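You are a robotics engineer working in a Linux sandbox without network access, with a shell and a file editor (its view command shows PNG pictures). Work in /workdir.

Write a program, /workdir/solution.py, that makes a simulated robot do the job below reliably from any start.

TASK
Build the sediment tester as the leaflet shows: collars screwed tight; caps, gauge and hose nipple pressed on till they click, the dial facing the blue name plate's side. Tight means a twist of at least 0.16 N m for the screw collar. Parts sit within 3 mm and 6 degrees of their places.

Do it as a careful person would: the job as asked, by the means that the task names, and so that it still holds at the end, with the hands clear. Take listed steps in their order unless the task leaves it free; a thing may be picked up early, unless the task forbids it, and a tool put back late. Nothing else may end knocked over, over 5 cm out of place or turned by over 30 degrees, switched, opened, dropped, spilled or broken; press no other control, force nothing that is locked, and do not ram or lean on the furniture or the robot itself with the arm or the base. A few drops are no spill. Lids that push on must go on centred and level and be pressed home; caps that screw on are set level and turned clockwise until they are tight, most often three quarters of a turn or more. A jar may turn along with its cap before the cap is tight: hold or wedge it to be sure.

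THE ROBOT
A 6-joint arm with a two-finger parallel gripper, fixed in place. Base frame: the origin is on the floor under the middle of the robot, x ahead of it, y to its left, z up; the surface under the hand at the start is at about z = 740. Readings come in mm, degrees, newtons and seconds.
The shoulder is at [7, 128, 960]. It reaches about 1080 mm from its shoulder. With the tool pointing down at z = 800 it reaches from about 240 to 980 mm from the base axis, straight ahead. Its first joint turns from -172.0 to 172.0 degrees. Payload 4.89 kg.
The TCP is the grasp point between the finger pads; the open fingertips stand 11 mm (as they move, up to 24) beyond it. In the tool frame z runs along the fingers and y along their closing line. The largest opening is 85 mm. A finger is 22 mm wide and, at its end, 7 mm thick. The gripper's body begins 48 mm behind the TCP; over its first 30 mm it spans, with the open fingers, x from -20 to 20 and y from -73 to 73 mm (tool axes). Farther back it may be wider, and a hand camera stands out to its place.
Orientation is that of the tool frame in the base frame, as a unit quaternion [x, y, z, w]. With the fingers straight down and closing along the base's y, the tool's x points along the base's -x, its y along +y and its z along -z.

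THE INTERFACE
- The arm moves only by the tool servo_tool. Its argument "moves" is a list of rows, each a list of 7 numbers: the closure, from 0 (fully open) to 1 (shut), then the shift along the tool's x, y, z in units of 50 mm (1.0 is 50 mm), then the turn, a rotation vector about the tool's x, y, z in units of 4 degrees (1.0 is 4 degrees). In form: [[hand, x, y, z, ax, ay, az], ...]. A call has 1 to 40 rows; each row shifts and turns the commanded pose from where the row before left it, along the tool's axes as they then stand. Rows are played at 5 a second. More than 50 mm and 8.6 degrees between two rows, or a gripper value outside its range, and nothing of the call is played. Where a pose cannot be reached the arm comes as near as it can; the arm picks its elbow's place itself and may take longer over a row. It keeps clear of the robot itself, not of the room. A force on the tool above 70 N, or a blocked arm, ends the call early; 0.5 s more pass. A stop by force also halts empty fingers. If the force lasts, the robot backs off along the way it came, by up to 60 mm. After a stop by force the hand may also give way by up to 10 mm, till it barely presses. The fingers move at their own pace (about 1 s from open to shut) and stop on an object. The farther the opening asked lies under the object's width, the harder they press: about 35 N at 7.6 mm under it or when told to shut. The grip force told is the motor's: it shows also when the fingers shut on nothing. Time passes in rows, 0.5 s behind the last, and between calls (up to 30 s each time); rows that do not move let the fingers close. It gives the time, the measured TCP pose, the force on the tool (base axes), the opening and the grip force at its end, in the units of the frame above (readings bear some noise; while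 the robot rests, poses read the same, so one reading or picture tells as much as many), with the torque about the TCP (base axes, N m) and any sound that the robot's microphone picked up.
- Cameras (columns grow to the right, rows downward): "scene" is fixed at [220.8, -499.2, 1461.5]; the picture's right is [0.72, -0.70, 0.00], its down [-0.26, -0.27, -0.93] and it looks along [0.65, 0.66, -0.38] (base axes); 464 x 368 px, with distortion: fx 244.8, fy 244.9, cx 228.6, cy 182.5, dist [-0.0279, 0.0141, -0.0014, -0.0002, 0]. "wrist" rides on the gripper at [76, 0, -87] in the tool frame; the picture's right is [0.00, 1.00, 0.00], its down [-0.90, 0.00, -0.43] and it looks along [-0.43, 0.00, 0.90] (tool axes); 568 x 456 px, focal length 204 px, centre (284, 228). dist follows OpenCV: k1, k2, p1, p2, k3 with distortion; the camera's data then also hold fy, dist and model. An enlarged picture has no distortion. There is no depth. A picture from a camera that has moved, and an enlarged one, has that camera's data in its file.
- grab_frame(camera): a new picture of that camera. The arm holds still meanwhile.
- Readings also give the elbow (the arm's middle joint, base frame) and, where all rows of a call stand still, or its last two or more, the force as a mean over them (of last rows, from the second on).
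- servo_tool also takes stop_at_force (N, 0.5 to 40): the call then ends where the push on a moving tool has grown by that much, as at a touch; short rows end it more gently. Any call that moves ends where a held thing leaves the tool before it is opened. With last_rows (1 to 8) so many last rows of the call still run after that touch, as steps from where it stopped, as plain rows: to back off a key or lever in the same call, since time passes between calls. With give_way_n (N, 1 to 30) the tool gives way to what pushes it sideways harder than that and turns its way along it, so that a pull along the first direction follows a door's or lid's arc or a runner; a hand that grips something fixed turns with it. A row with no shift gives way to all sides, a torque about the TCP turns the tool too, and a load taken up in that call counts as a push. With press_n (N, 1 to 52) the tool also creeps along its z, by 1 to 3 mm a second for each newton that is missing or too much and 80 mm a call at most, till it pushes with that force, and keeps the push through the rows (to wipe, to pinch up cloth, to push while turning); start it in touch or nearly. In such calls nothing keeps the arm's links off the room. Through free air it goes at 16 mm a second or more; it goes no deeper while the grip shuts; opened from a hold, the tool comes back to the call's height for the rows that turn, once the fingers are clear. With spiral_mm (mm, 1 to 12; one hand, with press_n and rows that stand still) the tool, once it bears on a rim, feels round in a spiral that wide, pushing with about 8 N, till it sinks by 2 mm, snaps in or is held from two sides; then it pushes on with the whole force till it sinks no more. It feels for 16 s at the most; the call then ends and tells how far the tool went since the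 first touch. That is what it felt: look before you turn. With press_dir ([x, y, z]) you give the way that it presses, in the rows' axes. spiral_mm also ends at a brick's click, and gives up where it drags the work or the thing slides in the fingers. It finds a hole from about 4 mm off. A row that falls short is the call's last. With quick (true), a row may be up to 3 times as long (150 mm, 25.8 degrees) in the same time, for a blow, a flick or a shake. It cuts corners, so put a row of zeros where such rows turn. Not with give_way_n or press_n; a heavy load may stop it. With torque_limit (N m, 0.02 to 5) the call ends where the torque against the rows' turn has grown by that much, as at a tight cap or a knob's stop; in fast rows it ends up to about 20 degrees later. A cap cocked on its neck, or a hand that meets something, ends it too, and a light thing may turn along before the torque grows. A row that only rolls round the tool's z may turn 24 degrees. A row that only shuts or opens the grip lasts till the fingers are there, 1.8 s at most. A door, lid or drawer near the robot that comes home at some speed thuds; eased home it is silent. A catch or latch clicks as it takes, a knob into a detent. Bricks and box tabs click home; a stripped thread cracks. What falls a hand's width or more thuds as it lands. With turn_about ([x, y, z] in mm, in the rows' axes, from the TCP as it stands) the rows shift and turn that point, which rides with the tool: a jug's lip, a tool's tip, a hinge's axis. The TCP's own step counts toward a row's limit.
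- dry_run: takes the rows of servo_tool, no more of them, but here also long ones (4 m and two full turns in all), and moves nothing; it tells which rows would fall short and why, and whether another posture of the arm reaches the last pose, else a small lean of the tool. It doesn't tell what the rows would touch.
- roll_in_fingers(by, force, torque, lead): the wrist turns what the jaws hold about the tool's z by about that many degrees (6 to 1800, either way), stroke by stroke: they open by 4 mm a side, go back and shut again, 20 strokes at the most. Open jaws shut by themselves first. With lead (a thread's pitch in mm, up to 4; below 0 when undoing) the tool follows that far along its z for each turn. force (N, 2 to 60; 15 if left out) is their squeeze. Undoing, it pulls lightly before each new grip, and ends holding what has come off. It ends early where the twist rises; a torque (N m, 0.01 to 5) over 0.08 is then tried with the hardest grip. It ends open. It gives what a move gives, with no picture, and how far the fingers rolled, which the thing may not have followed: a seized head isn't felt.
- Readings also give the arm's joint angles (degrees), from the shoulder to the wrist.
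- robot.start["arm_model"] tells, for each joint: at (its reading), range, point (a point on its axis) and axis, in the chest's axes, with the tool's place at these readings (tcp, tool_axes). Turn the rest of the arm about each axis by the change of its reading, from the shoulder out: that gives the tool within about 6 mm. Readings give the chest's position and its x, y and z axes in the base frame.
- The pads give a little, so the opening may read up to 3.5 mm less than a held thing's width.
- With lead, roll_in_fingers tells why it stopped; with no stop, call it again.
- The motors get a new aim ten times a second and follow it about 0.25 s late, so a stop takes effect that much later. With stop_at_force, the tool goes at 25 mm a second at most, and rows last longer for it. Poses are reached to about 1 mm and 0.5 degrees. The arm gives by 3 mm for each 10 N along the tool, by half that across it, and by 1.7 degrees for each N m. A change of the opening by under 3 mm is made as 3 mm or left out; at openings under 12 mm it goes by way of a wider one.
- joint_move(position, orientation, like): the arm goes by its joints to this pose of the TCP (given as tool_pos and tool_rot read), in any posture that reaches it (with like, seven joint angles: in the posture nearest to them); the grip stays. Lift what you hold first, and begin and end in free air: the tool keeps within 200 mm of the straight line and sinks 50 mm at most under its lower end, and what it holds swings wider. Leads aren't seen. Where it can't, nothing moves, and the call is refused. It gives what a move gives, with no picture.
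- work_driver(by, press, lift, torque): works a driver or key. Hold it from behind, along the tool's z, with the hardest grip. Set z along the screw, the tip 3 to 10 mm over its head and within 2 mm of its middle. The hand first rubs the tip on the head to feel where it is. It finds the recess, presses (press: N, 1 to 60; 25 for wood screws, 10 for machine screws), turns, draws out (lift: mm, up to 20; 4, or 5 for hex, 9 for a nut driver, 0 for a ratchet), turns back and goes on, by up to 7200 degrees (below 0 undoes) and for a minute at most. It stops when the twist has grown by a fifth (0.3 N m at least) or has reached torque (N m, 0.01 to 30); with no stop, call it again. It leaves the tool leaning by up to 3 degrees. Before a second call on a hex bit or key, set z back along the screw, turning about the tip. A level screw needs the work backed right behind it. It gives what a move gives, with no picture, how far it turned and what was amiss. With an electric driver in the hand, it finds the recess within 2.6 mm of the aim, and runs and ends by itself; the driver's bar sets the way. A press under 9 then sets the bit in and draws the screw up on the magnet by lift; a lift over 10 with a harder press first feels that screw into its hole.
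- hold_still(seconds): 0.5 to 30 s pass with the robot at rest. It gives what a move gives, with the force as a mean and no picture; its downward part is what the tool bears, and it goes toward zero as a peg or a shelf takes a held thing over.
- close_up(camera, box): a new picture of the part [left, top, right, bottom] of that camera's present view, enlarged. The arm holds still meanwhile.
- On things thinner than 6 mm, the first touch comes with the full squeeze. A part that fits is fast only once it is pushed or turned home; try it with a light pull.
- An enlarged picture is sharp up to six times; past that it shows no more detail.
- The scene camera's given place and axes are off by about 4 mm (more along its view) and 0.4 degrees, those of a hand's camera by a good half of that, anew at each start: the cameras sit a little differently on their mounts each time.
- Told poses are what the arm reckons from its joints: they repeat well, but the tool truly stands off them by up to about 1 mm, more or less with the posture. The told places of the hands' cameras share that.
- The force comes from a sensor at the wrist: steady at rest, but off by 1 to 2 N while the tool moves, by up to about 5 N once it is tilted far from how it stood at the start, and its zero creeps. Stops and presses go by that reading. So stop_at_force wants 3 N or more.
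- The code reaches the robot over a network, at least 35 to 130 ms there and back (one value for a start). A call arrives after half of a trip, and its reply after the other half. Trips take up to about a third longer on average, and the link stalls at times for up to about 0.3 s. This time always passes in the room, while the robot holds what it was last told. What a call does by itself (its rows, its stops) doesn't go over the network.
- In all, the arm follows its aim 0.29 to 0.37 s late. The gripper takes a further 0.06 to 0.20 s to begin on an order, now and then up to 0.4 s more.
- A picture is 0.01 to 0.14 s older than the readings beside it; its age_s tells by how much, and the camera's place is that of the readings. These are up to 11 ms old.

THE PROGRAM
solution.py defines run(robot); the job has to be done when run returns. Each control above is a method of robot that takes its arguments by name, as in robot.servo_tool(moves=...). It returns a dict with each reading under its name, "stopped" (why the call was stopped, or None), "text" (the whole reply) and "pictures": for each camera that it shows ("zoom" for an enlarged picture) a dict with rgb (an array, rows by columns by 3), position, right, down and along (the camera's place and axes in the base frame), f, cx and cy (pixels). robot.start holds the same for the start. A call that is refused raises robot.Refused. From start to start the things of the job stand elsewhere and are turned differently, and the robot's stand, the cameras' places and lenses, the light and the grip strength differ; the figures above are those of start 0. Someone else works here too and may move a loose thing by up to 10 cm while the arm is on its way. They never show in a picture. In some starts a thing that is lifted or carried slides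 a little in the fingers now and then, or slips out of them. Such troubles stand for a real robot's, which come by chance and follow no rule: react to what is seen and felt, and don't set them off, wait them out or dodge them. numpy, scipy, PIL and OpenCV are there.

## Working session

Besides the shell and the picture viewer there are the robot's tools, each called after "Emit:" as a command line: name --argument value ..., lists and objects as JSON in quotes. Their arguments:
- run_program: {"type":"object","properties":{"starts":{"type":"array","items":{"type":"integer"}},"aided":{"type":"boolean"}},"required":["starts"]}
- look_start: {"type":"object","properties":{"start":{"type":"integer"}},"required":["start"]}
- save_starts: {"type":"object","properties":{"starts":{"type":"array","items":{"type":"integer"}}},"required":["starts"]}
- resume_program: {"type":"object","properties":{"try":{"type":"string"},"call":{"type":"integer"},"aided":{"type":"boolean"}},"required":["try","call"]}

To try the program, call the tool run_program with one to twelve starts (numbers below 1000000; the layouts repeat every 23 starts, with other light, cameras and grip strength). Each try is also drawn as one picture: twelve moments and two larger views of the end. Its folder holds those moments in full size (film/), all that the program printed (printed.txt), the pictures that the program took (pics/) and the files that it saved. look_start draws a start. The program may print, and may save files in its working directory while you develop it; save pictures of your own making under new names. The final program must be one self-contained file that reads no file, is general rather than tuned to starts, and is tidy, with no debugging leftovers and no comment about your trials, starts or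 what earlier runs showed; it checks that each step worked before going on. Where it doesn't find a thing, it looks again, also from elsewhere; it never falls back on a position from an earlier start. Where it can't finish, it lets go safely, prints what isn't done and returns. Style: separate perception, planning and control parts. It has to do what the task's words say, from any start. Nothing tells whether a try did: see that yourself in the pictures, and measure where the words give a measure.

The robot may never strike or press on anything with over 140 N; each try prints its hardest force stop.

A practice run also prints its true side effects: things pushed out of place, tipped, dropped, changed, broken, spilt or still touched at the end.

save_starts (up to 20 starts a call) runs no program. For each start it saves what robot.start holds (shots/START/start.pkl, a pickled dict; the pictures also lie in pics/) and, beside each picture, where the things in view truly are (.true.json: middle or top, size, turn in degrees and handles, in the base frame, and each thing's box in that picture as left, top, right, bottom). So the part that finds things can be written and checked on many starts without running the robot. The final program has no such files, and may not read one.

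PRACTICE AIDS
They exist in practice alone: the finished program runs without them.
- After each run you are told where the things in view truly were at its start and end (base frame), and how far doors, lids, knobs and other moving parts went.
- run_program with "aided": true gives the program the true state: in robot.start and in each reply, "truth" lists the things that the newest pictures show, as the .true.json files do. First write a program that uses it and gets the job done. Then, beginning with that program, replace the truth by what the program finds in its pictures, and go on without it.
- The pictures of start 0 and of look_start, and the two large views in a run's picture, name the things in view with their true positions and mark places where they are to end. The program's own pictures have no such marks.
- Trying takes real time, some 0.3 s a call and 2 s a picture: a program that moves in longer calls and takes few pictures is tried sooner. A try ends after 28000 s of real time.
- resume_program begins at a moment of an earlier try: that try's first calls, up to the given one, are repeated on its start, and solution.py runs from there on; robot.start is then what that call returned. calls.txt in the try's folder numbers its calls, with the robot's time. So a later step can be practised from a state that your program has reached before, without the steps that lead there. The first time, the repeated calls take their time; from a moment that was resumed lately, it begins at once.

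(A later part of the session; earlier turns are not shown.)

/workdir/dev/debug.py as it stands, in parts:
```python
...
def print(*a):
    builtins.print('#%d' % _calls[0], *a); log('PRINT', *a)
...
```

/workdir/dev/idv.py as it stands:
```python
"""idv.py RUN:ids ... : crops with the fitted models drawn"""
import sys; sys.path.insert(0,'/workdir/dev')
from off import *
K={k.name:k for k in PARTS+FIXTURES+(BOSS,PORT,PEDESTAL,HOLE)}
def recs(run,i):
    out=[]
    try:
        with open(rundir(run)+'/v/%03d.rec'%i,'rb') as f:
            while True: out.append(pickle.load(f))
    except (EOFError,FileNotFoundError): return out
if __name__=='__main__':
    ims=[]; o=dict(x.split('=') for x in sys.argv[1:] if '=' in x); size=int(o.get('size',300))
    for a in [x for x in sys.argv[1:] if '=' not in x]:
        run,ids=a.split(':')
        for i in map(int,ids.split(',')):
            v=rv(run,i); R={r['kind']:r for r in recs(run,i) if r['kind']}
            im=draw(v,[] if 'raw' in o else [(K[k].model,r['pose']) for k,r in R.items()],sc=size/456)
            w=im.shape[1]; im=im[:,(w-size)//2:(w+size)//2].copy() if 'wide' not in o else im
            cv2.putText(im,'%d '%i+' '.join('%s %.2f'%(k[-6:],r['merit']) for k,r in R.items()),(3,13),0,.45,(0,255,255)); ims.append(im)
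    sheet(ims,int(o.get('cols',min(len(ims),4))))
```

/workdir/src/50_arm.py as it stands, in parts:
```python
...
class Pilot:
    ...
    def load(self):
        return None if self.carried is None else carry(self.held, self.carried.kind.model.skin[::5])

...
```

View /tmp/m.png

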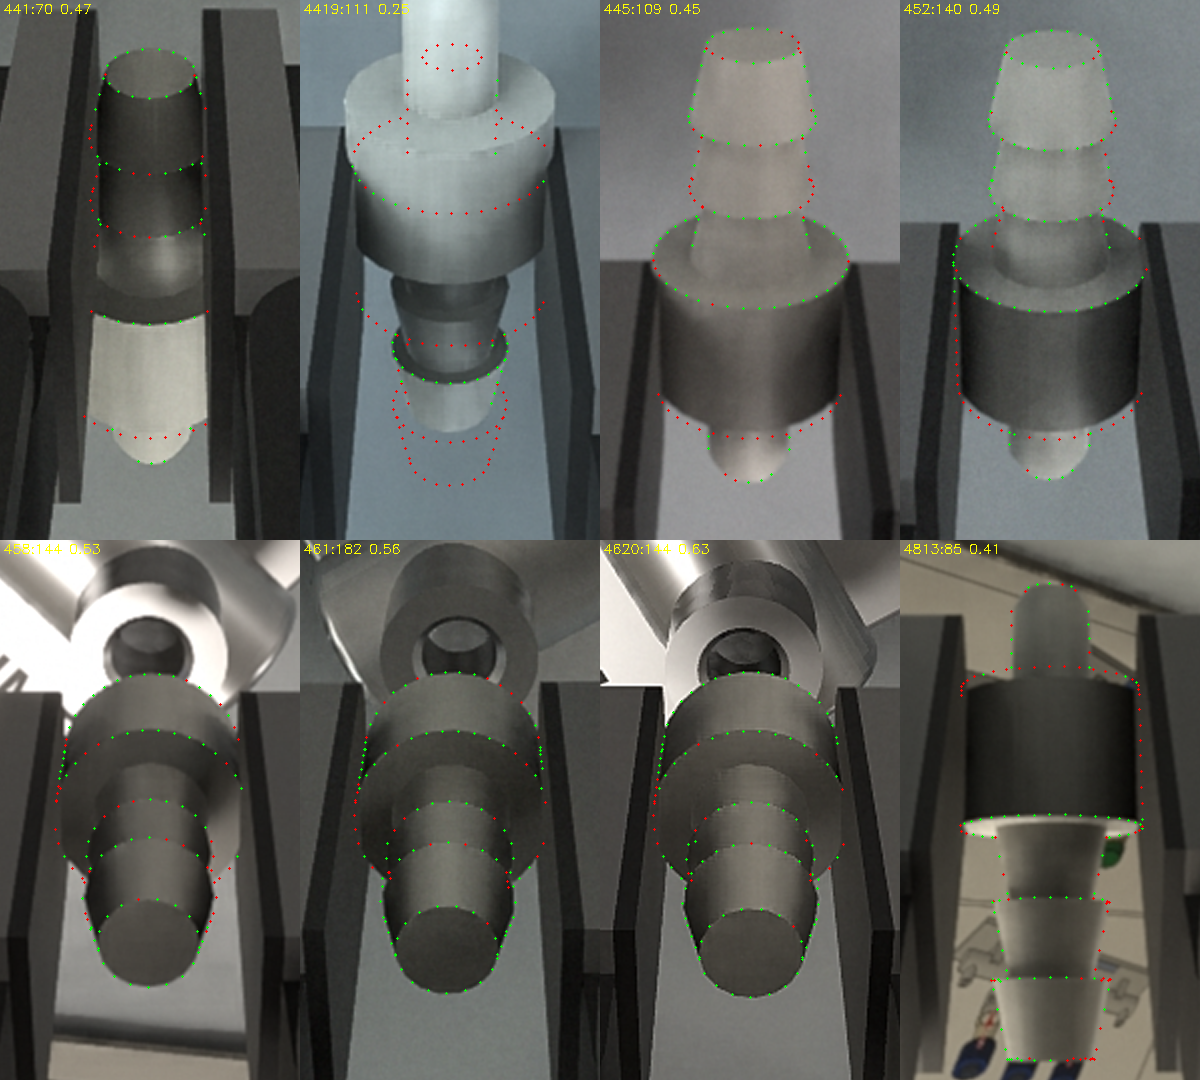

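```bash
cd /workdir && wc -l src/*.py && cat src/10_models.py
```

```text
   108 src/00_geometry.py
   384 src/10_models.py
    35 src/15_hand.py
   253 src/20_fit.py
   500 src/30_search.py
   336 src/40_plan.py
   200 src/50_arm.py
   254 src/60_survey.py
   409 src/70_job.py
  2479 total


# =============================================================================
# Part models
# =============================================================================

class Solid:
    """A body of revolution about z, given by its closed (radius, height) profile.

    rings are the profile corners that show as edges, walls the profile sides that show as outlines.
    """

    def __init__(self, profile, rings=(), walls=(), pose=None):
        self.profile = np.array(profile, float)
        self.rings, self.walls = rings, walls
        self.pose = np.eye(4) if pose is None else pose
        self.low = self.profile[:, 1].min()
        grid = np.round((self.profile - [0, self.low]) * 10).astype(np.int32) + [5, 5]
        section = np.zeros((grid[:, 1].max() + 6, grid[:, 0].max() + 6), np.uint8)
        cv2.fillPoly(section, [grid], 1)
        section[:, :6] = section[:, 6:7]
        self.section = cv2.erode(section, np.ones((5, 5), np.uint8), borderType=cv2.BORDER_REPLICATE) > 0

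    def moved(self, pose):
        solid = copy.copy(self)
        solid.pose = pose @ self.pose
        return solid

    def contains(self, points):
        local = carry(inverse(self.pose), points)
        col = (np.hypot(local[..., 0], local[..., 1]) * 10 + 5.5).astype(int)
        row = np.floor((local[..., 2] - self.low) * 10 + 5.5).astype(int)
        rows, cols = self.section.shape
        return self.section[np.clip(row, 0, rows - 1), np.minimum(col, cols - 1)]

    def edges(self, eye, spacing):
        """Points and tangents of the edges that may show from the eye."""
        eye = carry(inverse(self.pose), eye)
        points, tangents = [np.zeros((0, 3))], [np.zeros((0, 3))]
        for r, z in self.profile[list(self.rings)]:
            a = np.linspace(0, 2 * np.pi, max(12, int(2 * np.pi * r / spacing)), endpoint=False)
            points.append(np.column_stack([r * np.cos(a), r * np.sin(a), np.full_like(a, z)]))
            tangents.append(np.column_stack([-np.sin(a), np.cos(a), 0 * a]))
        for i in self.walls:
            (r0, z0), (r1, z1) = self.profile[i], self.profile[i + 1]
            cosine = (r0 + (eye[2] - z0) * (r1 - r0) / (z1 - z0)) / max(np.hypot(*eye[:2]), 1e-6)
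            if abs(cosine) >= 1:
                continue
            count = max(2, int(abs(z1 - z0) / spacing))
            share = ((np.arange(count) + 0.5) / count)[:, None]
            for sign in (-1, 1):
                out = heading(bearing(eye) + sign * np.degrees(np.arccos(cosine)))
                a, b = r0 * out + z0 * Z, r1 * out + z1 * Z
                points.append(a + share * (b - a))
                tangents.append(np.tile(unit(b - a), (count, 1)))
        return carry(self.pose, np.vstack(points)), np.vstack(tangents) @ self.pose[:3, :3].T

    def surface(self, spacing):
        """Points spread over the body's skin."""
        points = []
        for a, b in zip(self.profile[:-1], self.profile[1:]):
            for r, z in np.linspace(a, b, int(norm(b - a) / spacing) + 2)[:-1]:
                t = np.linspace(0, 2 * np.pi, 4 * int(np.pi * r / spacing / 2) + 4, endpoint=False)
                points.append(np.column_stack([r * np.cos(t), r * np.sin(t), np.full_like(t, z)]))
        return carry(self.pose, np.vstack(points))


class Model:
    """A rigid thing's looks: solids, straight edges, rings of dark dots as (radius, height), cores that only hide."""

    def __init__(self, solids, lines=(), dots=(), cores=()):
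        self.solids, self.cores, self.dots = list(solids), list(cores), np.array(dots, float).reshape(-1, 2)
        self.lines = [np.array(line, float) for line in lines]
        self.skin = np.vstack([s.surface(3.0) for s in self.solids] + self.lines)
        self.middle = (self.skin.min(0) + self.skin.max(0)) / 2
        self.span = 2 * float(np.linalg.norm(self.skin - self.middle, axis=1).max())

    def contains(self, points):
        inside = np.zeros(points.shape[:-1], bool)
        for solid in self.solids + self.cores:
            inside |= solid.contains(points)
        return inside

    def edges(self, eye, spacing):
        found = [s.edges(eye, spacing) for s in self.solids]
        for a, b in self.lines:
            count = max(2, int(norm(b - a) / spacing / 1.5))
            share = ((np.arange(count) + 0.5) / count)[:, None]
            found.append((a + share * (b - a), np.tile(unit(b - a), (count, 1))))
        return np.vstack([f[0] for f in found]), np.vstack([f[1] for f in found])


def rectangle(x0, x1, y0, y1, z):
    corners = [(x0, y0, z), (x1, y0, z), (x1, y1, z), (x0, y1, z)]
    return [(corners[i], corners[(i + 1) % 4]) for i in range(4)]


class Block:
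    """The room that something takes up: a box, or a cylinder about z, given by its half sizes."""

    def __init__(self, pose, half, is_round=False):
        self.pose, self.half, self.is_round = pose, np.array(half, float), is_round
        self.to_local = inverse(pose)
        self.extent = np.abs(pose[:3, :3]) @ (self.half[[0, 0, 1]] if is_round else self.half)

    def moved(self, pose):
        return Block(pose @ self.pose, self.half, self.is_round)

    def distance(self, points):
        local = np.abs(carry(self.to_local, points))
        if self.is_round:
            local = np.stack([np.hypot(local[..., 0], local[..., 1]), local[..., 2]], -1)
        over = local - self.half
        return np.linalg.norm(np.maximum(over, 0), axis=-1) + np.minimum(over.max(-1), 0)

    def contains(self, points):
        return self.distance(points) < -0.4

    def corners(self):
        if self.is_round:
            foot = [self.half[0] * heading(a) for a in range(0, 360, 15)]
        else:
            foot = [self.half * (x, y, 0) for x in (-1, 1) for y in (-1, 1)]
        return carry(self.pose, [point + side * self.half[-1] * Z for point in foot for side in (-1, 1)])


def cylinder(radius, z0, z1, pose=np.eye(4)):
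    return Block(pose @ frame((0, 0, (z0 + z1) / 2)), (radius, (z1 - z0) / 2), True)


def box(length, width, z0, z1, x=0.0):
    return Block(frame((x, 0, (z0 + z1) / 2)), (length / 2, width / 2, (z1 - z0) / 2))


class Grip:
    """Where the jaws can close on a part: across a centre, on two lines of contact of some half length.

    bites tell how far the fingertips may go beyond the centre; cost ranks the grips of one part.
    """

    def __init__(self, centre, closing, width, line, half, bites, cost=0.0):
        self.centre, self.closing, self.width = np.array(centre, float), closing, width
        self.line, self.half, self.bites, self.cost = line, half, bites, cost

    def tools(self):
        """The tool's poses in the part's frame, with their costs."""
        for side, pitch in itertools.product((1, -1), np.arange(0, 360, 7.5)):
            axes = with_axis(self.centre, side * self.closing, Z) @ turn(Z, pitch) @ turn(X, 90)
            contact = np.linspace(-self.half, self.half, 21)[:, None] * (self.line @ axes[:3, :3])
            for (rank, bite), offset in itertools.product(enumerate(self.bites), (0, -5, 5)):
                on_pad = (np.abs(contact[:, 0] - offset) < 10) & (contact[:, 2] < bite - 1.5) & (contact[:, 2] > bite - 36)
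                overlap = 2 * self.half * on_pad.mean()
                if overlap >= min(3.0, 1.9 * self.half):
                    yield (axes @ frame((offset, 0, bite - fingertip(self.width))),
                           self.cost + 8 / min(overlap, 20) + 0.1 * rank + 0.15 * abs(offset))


class Nip:
    """A grip for a thin disc on a flat top. The fingers' ends are bevelled, so they lean and catch it with a corner.

    The corners stop just short of the top; the last of that way is gone by feel.
    """

    def __init__(self, width):
        self.width = width

    def tools(self):
        for side, (lean, cost) in itertools.product((1, -1), ((48, 5), (42, 8), (54, 5), (35, 11))):
            yield tool_down(2 * Z, 0, side * lean) @ frame((-11 * side, 0, -fingertip(self.width))), cost


class Face:
    """A round, flat face of a part that is either plain or has dark marks on it; the pose's z points out of it."""

    def __init__(self, pose, radius, marked, hole=0.0):
        grid = np.mgrid[-radius:radius:1.1, -radius:radius:1.1, 0:1].reshape(3, -1).T
        radii = np.linalg.norm(grid, axis=1)
        self.points, self.normal, self.marked = carry(pose, grid[(radii >= hole) & (radii < radius)]), pose[:3, 2], marked


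HUES = ("green", "blue", "amber")


class Kind:
    """A kind of thing: its looks, the room it takes, its grips and the ways it comes to rest.

    tilts are the angles (about its x) at which it lies on a flat top, perch is its height in its place on a board.
    """

    def __init__(self, name, model, blocks, colour=None, count=1, grips=(), tilts=(), perch=None, faces=(), is_round=True):
        self.name, self.model, self.blocks, self.colour, self.count = name, model, blocks, colour, count
        self.grips, self.perch, self.faces, self.is_round = grips, perch, faces, is_round
        self.hue, self.top = colour if colour in HUES else None, float(model.skin[:, 2].max())
        self.rests = [self.set_down(turn(X, tilt)) for tilt in tilts]
        self.spins = np.array([turn(Z, a) for a in range(0, 360, 15 if is_round else 360)])

    def set_down(self, pose):
        """The pose, raised or lowered till the thing's lowest point is at height 0."""
        return shifted(pose, -carry(pose, self.model.skin)[:, 2].min() * Z)


def board(name, length, width):
    top, foot = (rectangle(-length / 2, length / 2, -width / 2, width / 2, z) for z in (BOARD_TOP, 0))
    block = box(length, width, 0, BOARD_TOP)
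    return Kind(name, Model([], top + foot, cores=[block]), [block], is_round=False)


# Each part has z along its axis, pointing up once it is fitted. Its origin is the middle
# of the face that it is fitted by, or of the shoulder above its stem.
SUPPORT = Kind(
    "pad support",
    Model([Solid([(0, -14), (4.5, -14), (6, -12.5), (6, 0), (19, 0), (19, 10.4), (17.1, 10.4), (16.3, 9.2), (16.3, 8.9),
                  (0, 8.9)], rings=(1, 4, 5, 6), walls=(2, 4))], dots=[(3.4 * ring, 8.9) for ring in range(5)]),
    [cylinder(19, 0, 10.4), cylinder(6, -14, 0)], "grey", 3, tilts=(0, 44, 90, 180), perch=0,
    faces=[Face(frame(8.9 * Z), 13, True)],
    grips=[Grip((0, 0, 5.2), Y, 38, Z, 5.2, (6, 3, 1))])
PAD = Kind(
    "cotton pad", Model([Solid([(0, 0), (15.95, 0), (15.95, 2), (0, 2)], rings=(1, 2))]),
    [cylinder(16, 0, 2)], "white", 3, tilts=(0,), perch=10, faces=[Face(frame(2 * Z), 13, False)],
    grips=[Grip((0, 0, 1), Y, 32, Z, 1, (3.5,)), Nip(32)])
FUNNEL = Kind(
    "filter funnel",
    Model([Solid([(19.6, 0), (22, 0), (22, 9), (16.5, 9), (16.5, 75), (14.4, 75), (14.4, 5), (19.6, 5)],
                 rings=(1, 2, 4, 5), walls=(1, 3))]),
    [cylinder(22, 0, 9), cylinder(16.5, 9, 75)], "amber", 3, tilts=(0, 94.8, 180),
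    grips=[Grip((0, 0, 54), Y, 33, Z, 20, (12, 7)), Grip((0, 0, 38), Y, 33, Z, 20, (9, 4), 0.5)])
COLLAR = Kind(
    "screw collar",
    Model([Solid([(24.2, 0), (27, 0), (27.8, 1), (27.8, 26.5), (27, 27.5), (17.25, 27.5), (17.25, 24.5), (22.2, 24.5),
                  (22.2, 2.5)], rings=(0, 1, 2, 4, 5), walls=(2,))]),
    [cylinder(27.8, 0, 27.5)], "blue", 3, tilts=(0, 90, 180), faces=[Face(frame(27.5 * Z), 25.5, False, hole=19)],
    grips=[Grip((0, 0, 17), Y, 55.5, Z, 10, (7, 3, -1, -3))])
CAP = Kind(
    "dust cap",
    Model([Solid([(17, 0), (20, 0), (20, 11), (19, 12), (0, 12), (0, 8), (17, 8)], rings=(0, 1, 2, 3), walls=(1,))]),
    [cylinder(20, 0, 12)], "green", 3, tilts=(0, 90, 180),
    grips=[Grip((0, 0, 6), Y, 40, Z, 5, (6, 3, 0))])
NIPPLE = Kind(
    "hose nipple",
    Model([Solid([(0, -10.4), (2.6, -10.4), (4, -8.9), (4, 0), (9, 0), (9, 13.9), (5.6, 13.9), (4, 20.9), (5.6, 20.9),
                  (4, 27.9), (5.6, 27.9), (4, 34.8), (0, 34.8)], rings=(1, 4, 5, 8, 10, 11), walls=(2, 4, 6, 8, 10))]),
    [cylinder(9, 0, 14), cylinder(4, -11, 0), cylinder(5.6, 14, 35)], "white", tilts=(90,),
    grips=[Grip((0, 0, 7), Y, 18, Z, 7, (6, 4, 2)), Grip((0, 0, 29), Y, 11.2, Z, 4, (5,), 4)]
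    + [Grip((0, 0, 12), carry(turn(Y, skew), Z), 45.5, Y, 3, (6,), 4 + abs(skew) / 5) for skew in (0, -12, 12, -24, 24)])
# The gauge's dial looks along its -y.
DIAL = frame((0, 0, 31.7)) @ turn(X, 90)
NUT = [7.5 * heading(30 + 60 * i) for i in range(6)]
CASE = Solid([(0, -9), (18.8, -9), (19.8, -8.2), (19.8, 8.2), (18.8, 9), (0, 9)], rings=(2, 3), walls=(2,), pose=DIAL)
STEM = Model([Solid([(0, -11), (2.8, -11), (4, -9.8), (4, 0), (6.5, 0), (6.5, 13), (0, 13)], rings=(1,), walls=(2,))],
             [(c, c + 12 * Z) for c in NUT] + [(NUT[i - 1], NUT[i]) for i in range(6)], cores=[CASE])
GAUGE_BODY = Model([CASE])
GAUGE = Kind(
    "vacuum gauge", Model([CASE] + STEM.solids, STEM.lines),
    [cylinder(20, -9, 9, DIAL), cylinder(8, 0, 12), cylinder(4, -11, 0)], "grey", tilts=(90, -90), is_round=False,
    faces=[Face(DIAL @ frame(9 * Z), 15, True), Face(DIAL @ turn(X, 180) @ frame(9 * Z), 15, False)],
    grips=[Grip(DIAL[:3, 3], carry(turn(Y, a), X), 40, Y, 7.5, (6, 4, 2)) for a in range(0, 360, 15)]
    + [Grip(DIAL[:3, 3], side * Y, 18, Z, 15, (8,)) for side in (-1, 1)]
    + [Grip((0, 0, 5), X, 14, Z, 5, (6, 4), 3), Grip((0, 0, 20.3), Z, 62.6, Y, 3, (6,), 5)])
PARTS = (SUPPORT, PAD, FUNNEL, COLLAR, CAP, GAUGE, NIPPLE)

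BENCH_HEIGHT, BOARD_TOP = 740.0, 20.0
PAD_BOARD, FUNNEL_BOARD = board("pad board", 218, 210), board("funnel board", 250, 210)
PEDESTAL = Kind("pedestal", Model([Solid([(0, -10), (9, -10), (9, 0), (0, 0)])]), [cylinder(9, -10, 0)])
# The funnel board has two empty holes on the side that faces the robot; they take the gauge's and the nipple's stems.
HOLE = Kind("hole", Model([Solid([(0, -15), (9, -15), (9, 0), (4.6, 0), (4.6, -12), (0, -12)], rings=(3,))]), [])
HOLES = [frame((x, -72.3, BOARD_TOP)) for x in (-50, 40)]

# The manifold has its origin on the bench, x toward the pump port and the name plate on the -y side.
STATIONS = [frame((x, 0, 80)) for x in (0, -90, 90)]
PORTS = {GAUGE: frame((-158, 0, 58)), NIPPLE: frame((158, 0, 58))}
PLATE_TOP = 8.0
BOSS_PROFILE = [(0, -30), (9, -30), (9, -22), (22, -18), (22, -2), (20.5, 0), (7.8, 0), (6.7, -1.05), (6.7, -15), (0, -15)]
PORT_PROFILE = [(0, -15), (9.5, -15), (9.5, 0), (5.5, 0), (4.5, -1.1), (4.5, -12), (0, -12)]
BOSS = Kind("station", Model([Solid(BOSS_PROFILE, rings=(4, 5, 6, 7))]), [])
PORT = Kind("port", Model([Solid(PORT_PROFILE, rings=(2, 3, 4))]), [])
PIPE = cylinder(14, -178, 178, frame((0, 0, 34)) @ turn(Y, 90))
MANIFOLD = Kind(
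    "manifold",
    Model([Solid(BOSS_PROFILE, rings=(4, 7), pose=pose) for pose in STATIONS]
          + [Solid(PORT_PROFILE, rings=(2, 4), pose=pose) for pose in PORTS.values()],
          rectangle(-180, 180, -45, 45, PLATE_TOP), cores=[PIPE]),
    [box(360, 90, 0, PLATE_TOP), PIPE] + [box(14, 36, 0, 36, x) for x in (-135, 135)]
    + [cylinder(22, -40, 0, pose) for pose in STATIONS] + [cylinder(9.5, -20, 0, pose) for pose in PORTS.values()],
    is_round=False)
NAME_PLATE = np.array([(x, y, PLATE_TOP) for x in range(-90, 91, 4) for y in (-39, -35, -31)], float)
BOARDS = (PAD_BOARD, FUNNEL_BOARD)
FIXTURES = (*BOARDS, MANIFOLD)


class Thing:
    """Something on the bench, where it was last seen. seat is the place in the tester that it has taken.

    A propped part does not lie in one of its kind's rests; a trusted one has been found twice at the same place.
    """

    def __init__(self, kind, pose, propped=False):
        self.kind, self.pose, self.seat = kind, pose, None
        self.propped, self.trusted = propped, False

    @property
    def middle(self):
        return carry(self.pose, self.kind.model.middle)

    @property
    def top(self):
        return carry(self.pose, self.kind.top * Z)

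    @property
    def tilt(self):
        return angle_between(self.pose[:3, 2], Z)

    @property
    def blocks(self):
        return [block.moved(self.pose) for block in self.kind.blocks]


class Fitting:
    """How a kind of part goes in. It sits on a base, at a height over that one's origin.

    Measured up from there: where it clears the base and where the close fit begins.
    """

    def __init__(self, base, height, clear, entry):
        self.base, self.height, self.clear, self.entry = base, height, clear, entry


# In the leaflet's order. A pad is let go where the fingertips meet the support's rim; a collar, on top of its thread.
FITTINGS = {SUPPORT: Fitting(BOSS, 0, 14, 14), PAD: Fitting(SUPPORT, 8.9, 1, 1), FUNNEL: Fitting(SUPPORT, 5.3, 5.5, 5.5),
            COLLAR: Fitting(FUNNEL, -7.3, 82.5, 58), CAP: Fitting(FUNNEL, 66.7, 8.3, 8.3),
            GAUGE: Fitting(PORT, 0, 11, 11), NIPPLE: Fitting(PORT, 0, 11, 11)}
STEMMED, PUSH_FITS, PAD_DROP = (SUPPORT, GAUGE, NIPPLE), (CAP, GAUGE, NIPPLE), 6.5


class Seat:
    """A place for one part. stack holds, by kind, the station, port or hole and what has been put on it."""

    def __init__(self, kind, stack):
        self.kind, self.stack, self.fitting = kind, stack, Fitting(HOLE, 0, 11, 11) if HOLE in stack else FITTINGS[kind]
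        self.done, self.tries = False, 0

    @property
    def part(self):
        return self.stack.get(self.kind)

    @property
    def site(self):
        return next(iter(self.stack.values()))

    @property
    def base(self):
        return self.stack[self.fitting.base]

    @property
    def pose(self):
        return placed(self.site.pose, self.base.top + (self.fitting.height - self.base.kind.top) * Z)

    @property
    def release(self):
        """The pose in which the part is let go."""
        return shifted(self.pose, PAD_DROP * (self.kind is PAD) * Z)

    @property
    def is_ready(self):
        return self.part is None and self.fitting.base in self.stack

    def holds(self, thing):
        """Whether a part sits in this seat well enough to be fastened there."""
        axis = (self.site if self.kind is COLLAR else self).pose[:2, 3]
        return (thing.kind is self.kind and norm(thing.pose[:2, 3] - axis) < 3 and thing.tilt < 6
                and abs(thing.pose[2, 3] - self.pose[2, 3]) < 4 + 4 * (self.kind is COLLAR)
                and (self.kind.is_round or angle_between(thing.pose[:3, 0], self.pose[:3, 0]) < 32))

    def fill(self, thing):
        self.stack[self.kind], thing.seat = thing, self

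    def vacate(self):
        self.stack.pop(self.kind).seat, self.done = None, False


def seats_on(manifold):
    """All seats in the order in which they are filled."""
    stations = [{BOSS: Thing(BOSS, manifold.pose @ pose)} for pose in STATIONS]
    ports = {kind: [{PORT: Thing(PORT, manifold.pose @ pose)}] for kind, pose in PORTS.items()}
    return [Seat(kind, stack) for kind in FITTINGS for stack in ports.get(kind, stations)]
```

```bash
cd /workdir && grep -n "def find_in_hand" -A62 src/30_search.py
```

```text
309:def find_in_hand(view, kind, held):
310-    """A held part's pose in the tool frame, about where it was or slid and swung between the pads; with its merit.
311-
312-    A part hardly slides up toward the camera.
313-    """
314-    tool, model = view.tool, kind.model
315-    best = fit_part([view], kind, tool @ held, FAINT_FIT if kind is PAD else HELD_FIT, axes=tool)
316-    best_merit = edge_merit(view, model, best) + (0.16 if kind is PAD else 0.06)
317-    pads = frame(15 * Z)
318-    swung = [tool @ pads @ turn(Y, pitch) @ inverse(pads) @ held for pitch in ([0] if kind is GAUGE else range(-24, 25, 8))]
319-    guesses = [slide_to_edges(view, model, pose, 10, normal=tool[:3, 1]) for pose in swung]
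320-    for pose, _ in sorted(guesses, key=lambda guess: -guess[1])[:3]:
321-        pose = fit_part([view], kind, pose, SLID_FIT, axes=tool)
322-        nearer = norm(carry(tool @ held, model.middle) - view.eye) - norm(carry(pose, model.middle) - view.eye)
323-        merit = edge_merit(view, model, pose) - 0.025 * max(nearer - 1, 0)
324-        if merit > best_merit:
325-            best, best_merit = pose, merit
326-    return inverse(tool) @ best, best_merit
327-
328-
329-def shows_wrong_face(view, thing, blockers=()):
330-    """Whether a picture has marks where a part should be plain, or none where it should have some."""
331-    model, eye = thing.kind.model, carry(inverse(thing.pose), view.eye)
332-    for face in thing.kind.faces:
333-        if unit(eye - face.points[0]) @ face.normal > 0.35:
334-            points = face.points[in_sight(view, model, thing.pose, face.points, blockers)]
335-            if len(points) > 120:
336-                marks = view.sample(view.project(carry(thing.pose, points)), dark_marks(view, view.scale(thing.middle), 100))
337-                return ((marks > 0.06).mean() > 0.02) != face.marked
338-    return False
339-
340-
341-def has_room(thing, neighbours, bench):
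342-    """Whether a part can lie there among its neighbours: not in one of them, nor in mid-air if it is propped."""
343-    skin, may_sink = carry(thing.pose, thing.kind.model.skin), (thing.kind.model.skin[:, 2] < -0.1) & (thing.tilt < 25)
344-    gaps = np.min([skin[:, 2] - bench] + [block.distance(skin) for other in neighbours for block in other.blocks], 0)
345-    rivals = [other for other in neighbours if other.kind is thing.kind or (other.kind in PARTS and not other.seat)]
346-    return (gaps[~may_sink].min() > -4 and (gaps.min() < 3.5 or not thing.propped)
347-            and all(norm(other.middle - thing.middle) > 13 for other in rivals))
348-
349-
350-def closedness(view, thing, blockers):
351-    """How clearly a part's edges show in the directions, and on the sides, where they show least."""
352-    pixels, normals, support = edge_support(view, thing.kind.model, thing.pose, blockers)
353-    directions, sides = (np.array([heading(a)[:2] for a in angles]).T for angles in (range(0, 180, 30), range(0, 360, 45)))
354-    facing, lying = (normals @ directions) ** 8, np.maximum(unit(pixels - view.project(thing.middle)) @ sides, 0) ** 6
355-    by_direction = support @ facing / (facing.sum(0) + 0.5)
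356-    by_side = (support @ lying + 0.15) / (lying.sum(0) + 0.5)
357-    return float(np.sqrt(by_direction.min() * np.sort(by_side)[:3].mean()))
358-
359-
360-def likeness(view, thing, neighbours, grey):
361-    """How well a picture bears out a part: by its colour, its faces, its edges, its dots and the lack of edges round it."""
362-    model, blockers, scale = thing.kind.model, blockers_of(neighbours), view.scale(thing.middle)
363-    skin = model.skin[::1 + len(model.skin) // 400]
364-    skin = carry(thing.pose, skin[in_sight(view, model, thing.pose, skin, blockers)])
365-    if len(skin) < 25 or shows_wrong_face(view, thing, blockers):
366-        return 0.0
367-    if colour_masks(view.sample(view.project(skin)), grey, 3 if thing.kind.hue else 1)[thing.kind.colour].mean() < 0.4:
368-        return 0.0
369-    around = silhouette(view, [thing], 10) & ~silhouette(view, [thing], 3) & ~explained(view, neighbours)
370-    merit = closedness(view, thing, blockers) - 0.5 * (view.crisp[0][around] > 3).sum() / max(around.sum(), 100)
371-    if len(model.dots):
```

```bash
cd /workdir && ls; ls shots | head -30; python3 - <<'E'
import json,glob
f=sorted(glob.glob('shots/*/pics/*wrist.true.json'))[:3]
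for x in f:
    d=json.load(open(x))
    for t in (d if isinstance(d,list) else d.get('things',d)):
        if 'nipple' in json.dumps(t): print(x,t)
E
cat /tmp/b.py; cat dev/hands.py
```

```text
__pycache__
bench
build.sh
dev
log.txt
pics
runs
shots
solution.py
src
start0
0
1
10
11
12
13
14
15
16
17
18
19
2
20
21
22
3
4
5
6
7
8
9
import sys,os; sys.path.insert(0,'/workdir/dev')
from idv import *
for k in 'nipple gauge support cotton funnel collar cap'.split():
    res=pickle.load(open('/tmp/hc_%s.pkl'%k,'rb')); kind=[x for x in PARTS if k in x.name][0]; mid=kind.model.middle
    print(k,[ '%s:%d %.2f>%.2f al%.0f ac%.0f'%(run[1:3]+run[9:],i,c[0][0],b[0],b[2],b[3]) for run,i,c,_ in res for b in [max(c[1:],key=lambda x:x[0])] if b[0]>c[0][0]+.06 and norm(carry(b[1],mid)-carry(c[0][1],mid))>1.5])
    for pen in (0,.01,.02,.03):
        def pick(c): return max([(c[0][0]+(.16 if k=='cotton' else .06),c[0][1])]+[(m-pen*max(abs(al)-1,0),p) for m,p,al,ac in c[1:]],key=lambda x:x[0])[1]
        false=sum(norm(carry(pick(c),mid)-carry(c[0][1],mid))>1.5 for _,_,c,_ in res)
        err=np.array([[norm(carry(pick(s),mid)-carry(c[0][1],mid)) for _,s in syn] for _,_,c,syn in res])
        print('   pen',pen,'false',false,'of',len(res),'slid ok<1.5',(err<1.5).mean(0).round(2),'<3.5',(err<3.5).mean(0).round(2))
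import sys,os; sys.path.insert(0,'/workdir/dev')
from idv import *
import collections
out=collections.defaultdict(list)
for d in sorted(glob.glob('/workdir/runs/04[4568]_*')):
    run=os.path.basename(d); last=-9
    for f in sorted(glob.glob(d+'/v/*.rec')):
        i=int(f[-7:-4])
        for r in recs(run,i):
            if r['f']=='hand':
                if i>last+1: out[r['kind']].append((run,i,r['held'],r['pose'],r['merit']))
                last=i
pickle.dump(dict(out),open('/tmp/hands.pkl','wb'))
for k,L in out.items():
    rows=[]
    for run,i,held,pose,m in L:
        v=rv(run,i); a=carry(v.tool@held,K[k].model.middle); b=carry(pose,K[k].model.middle); ray=unit(a-v.eye)
        rows.append(((b-a)@ray,norm(np.cross(b-a,ray)),m))
    R=np.array(rows); print(k,len(R),'along pct',np.percentile(R[:,0],[0,5,25,50,75,95,100]).round(1),'across',np.percentile(R[:,1],[50,75,95,100]).round(1),'m',np.percentile(R[:,2],[0,5,50]).round(2))
```

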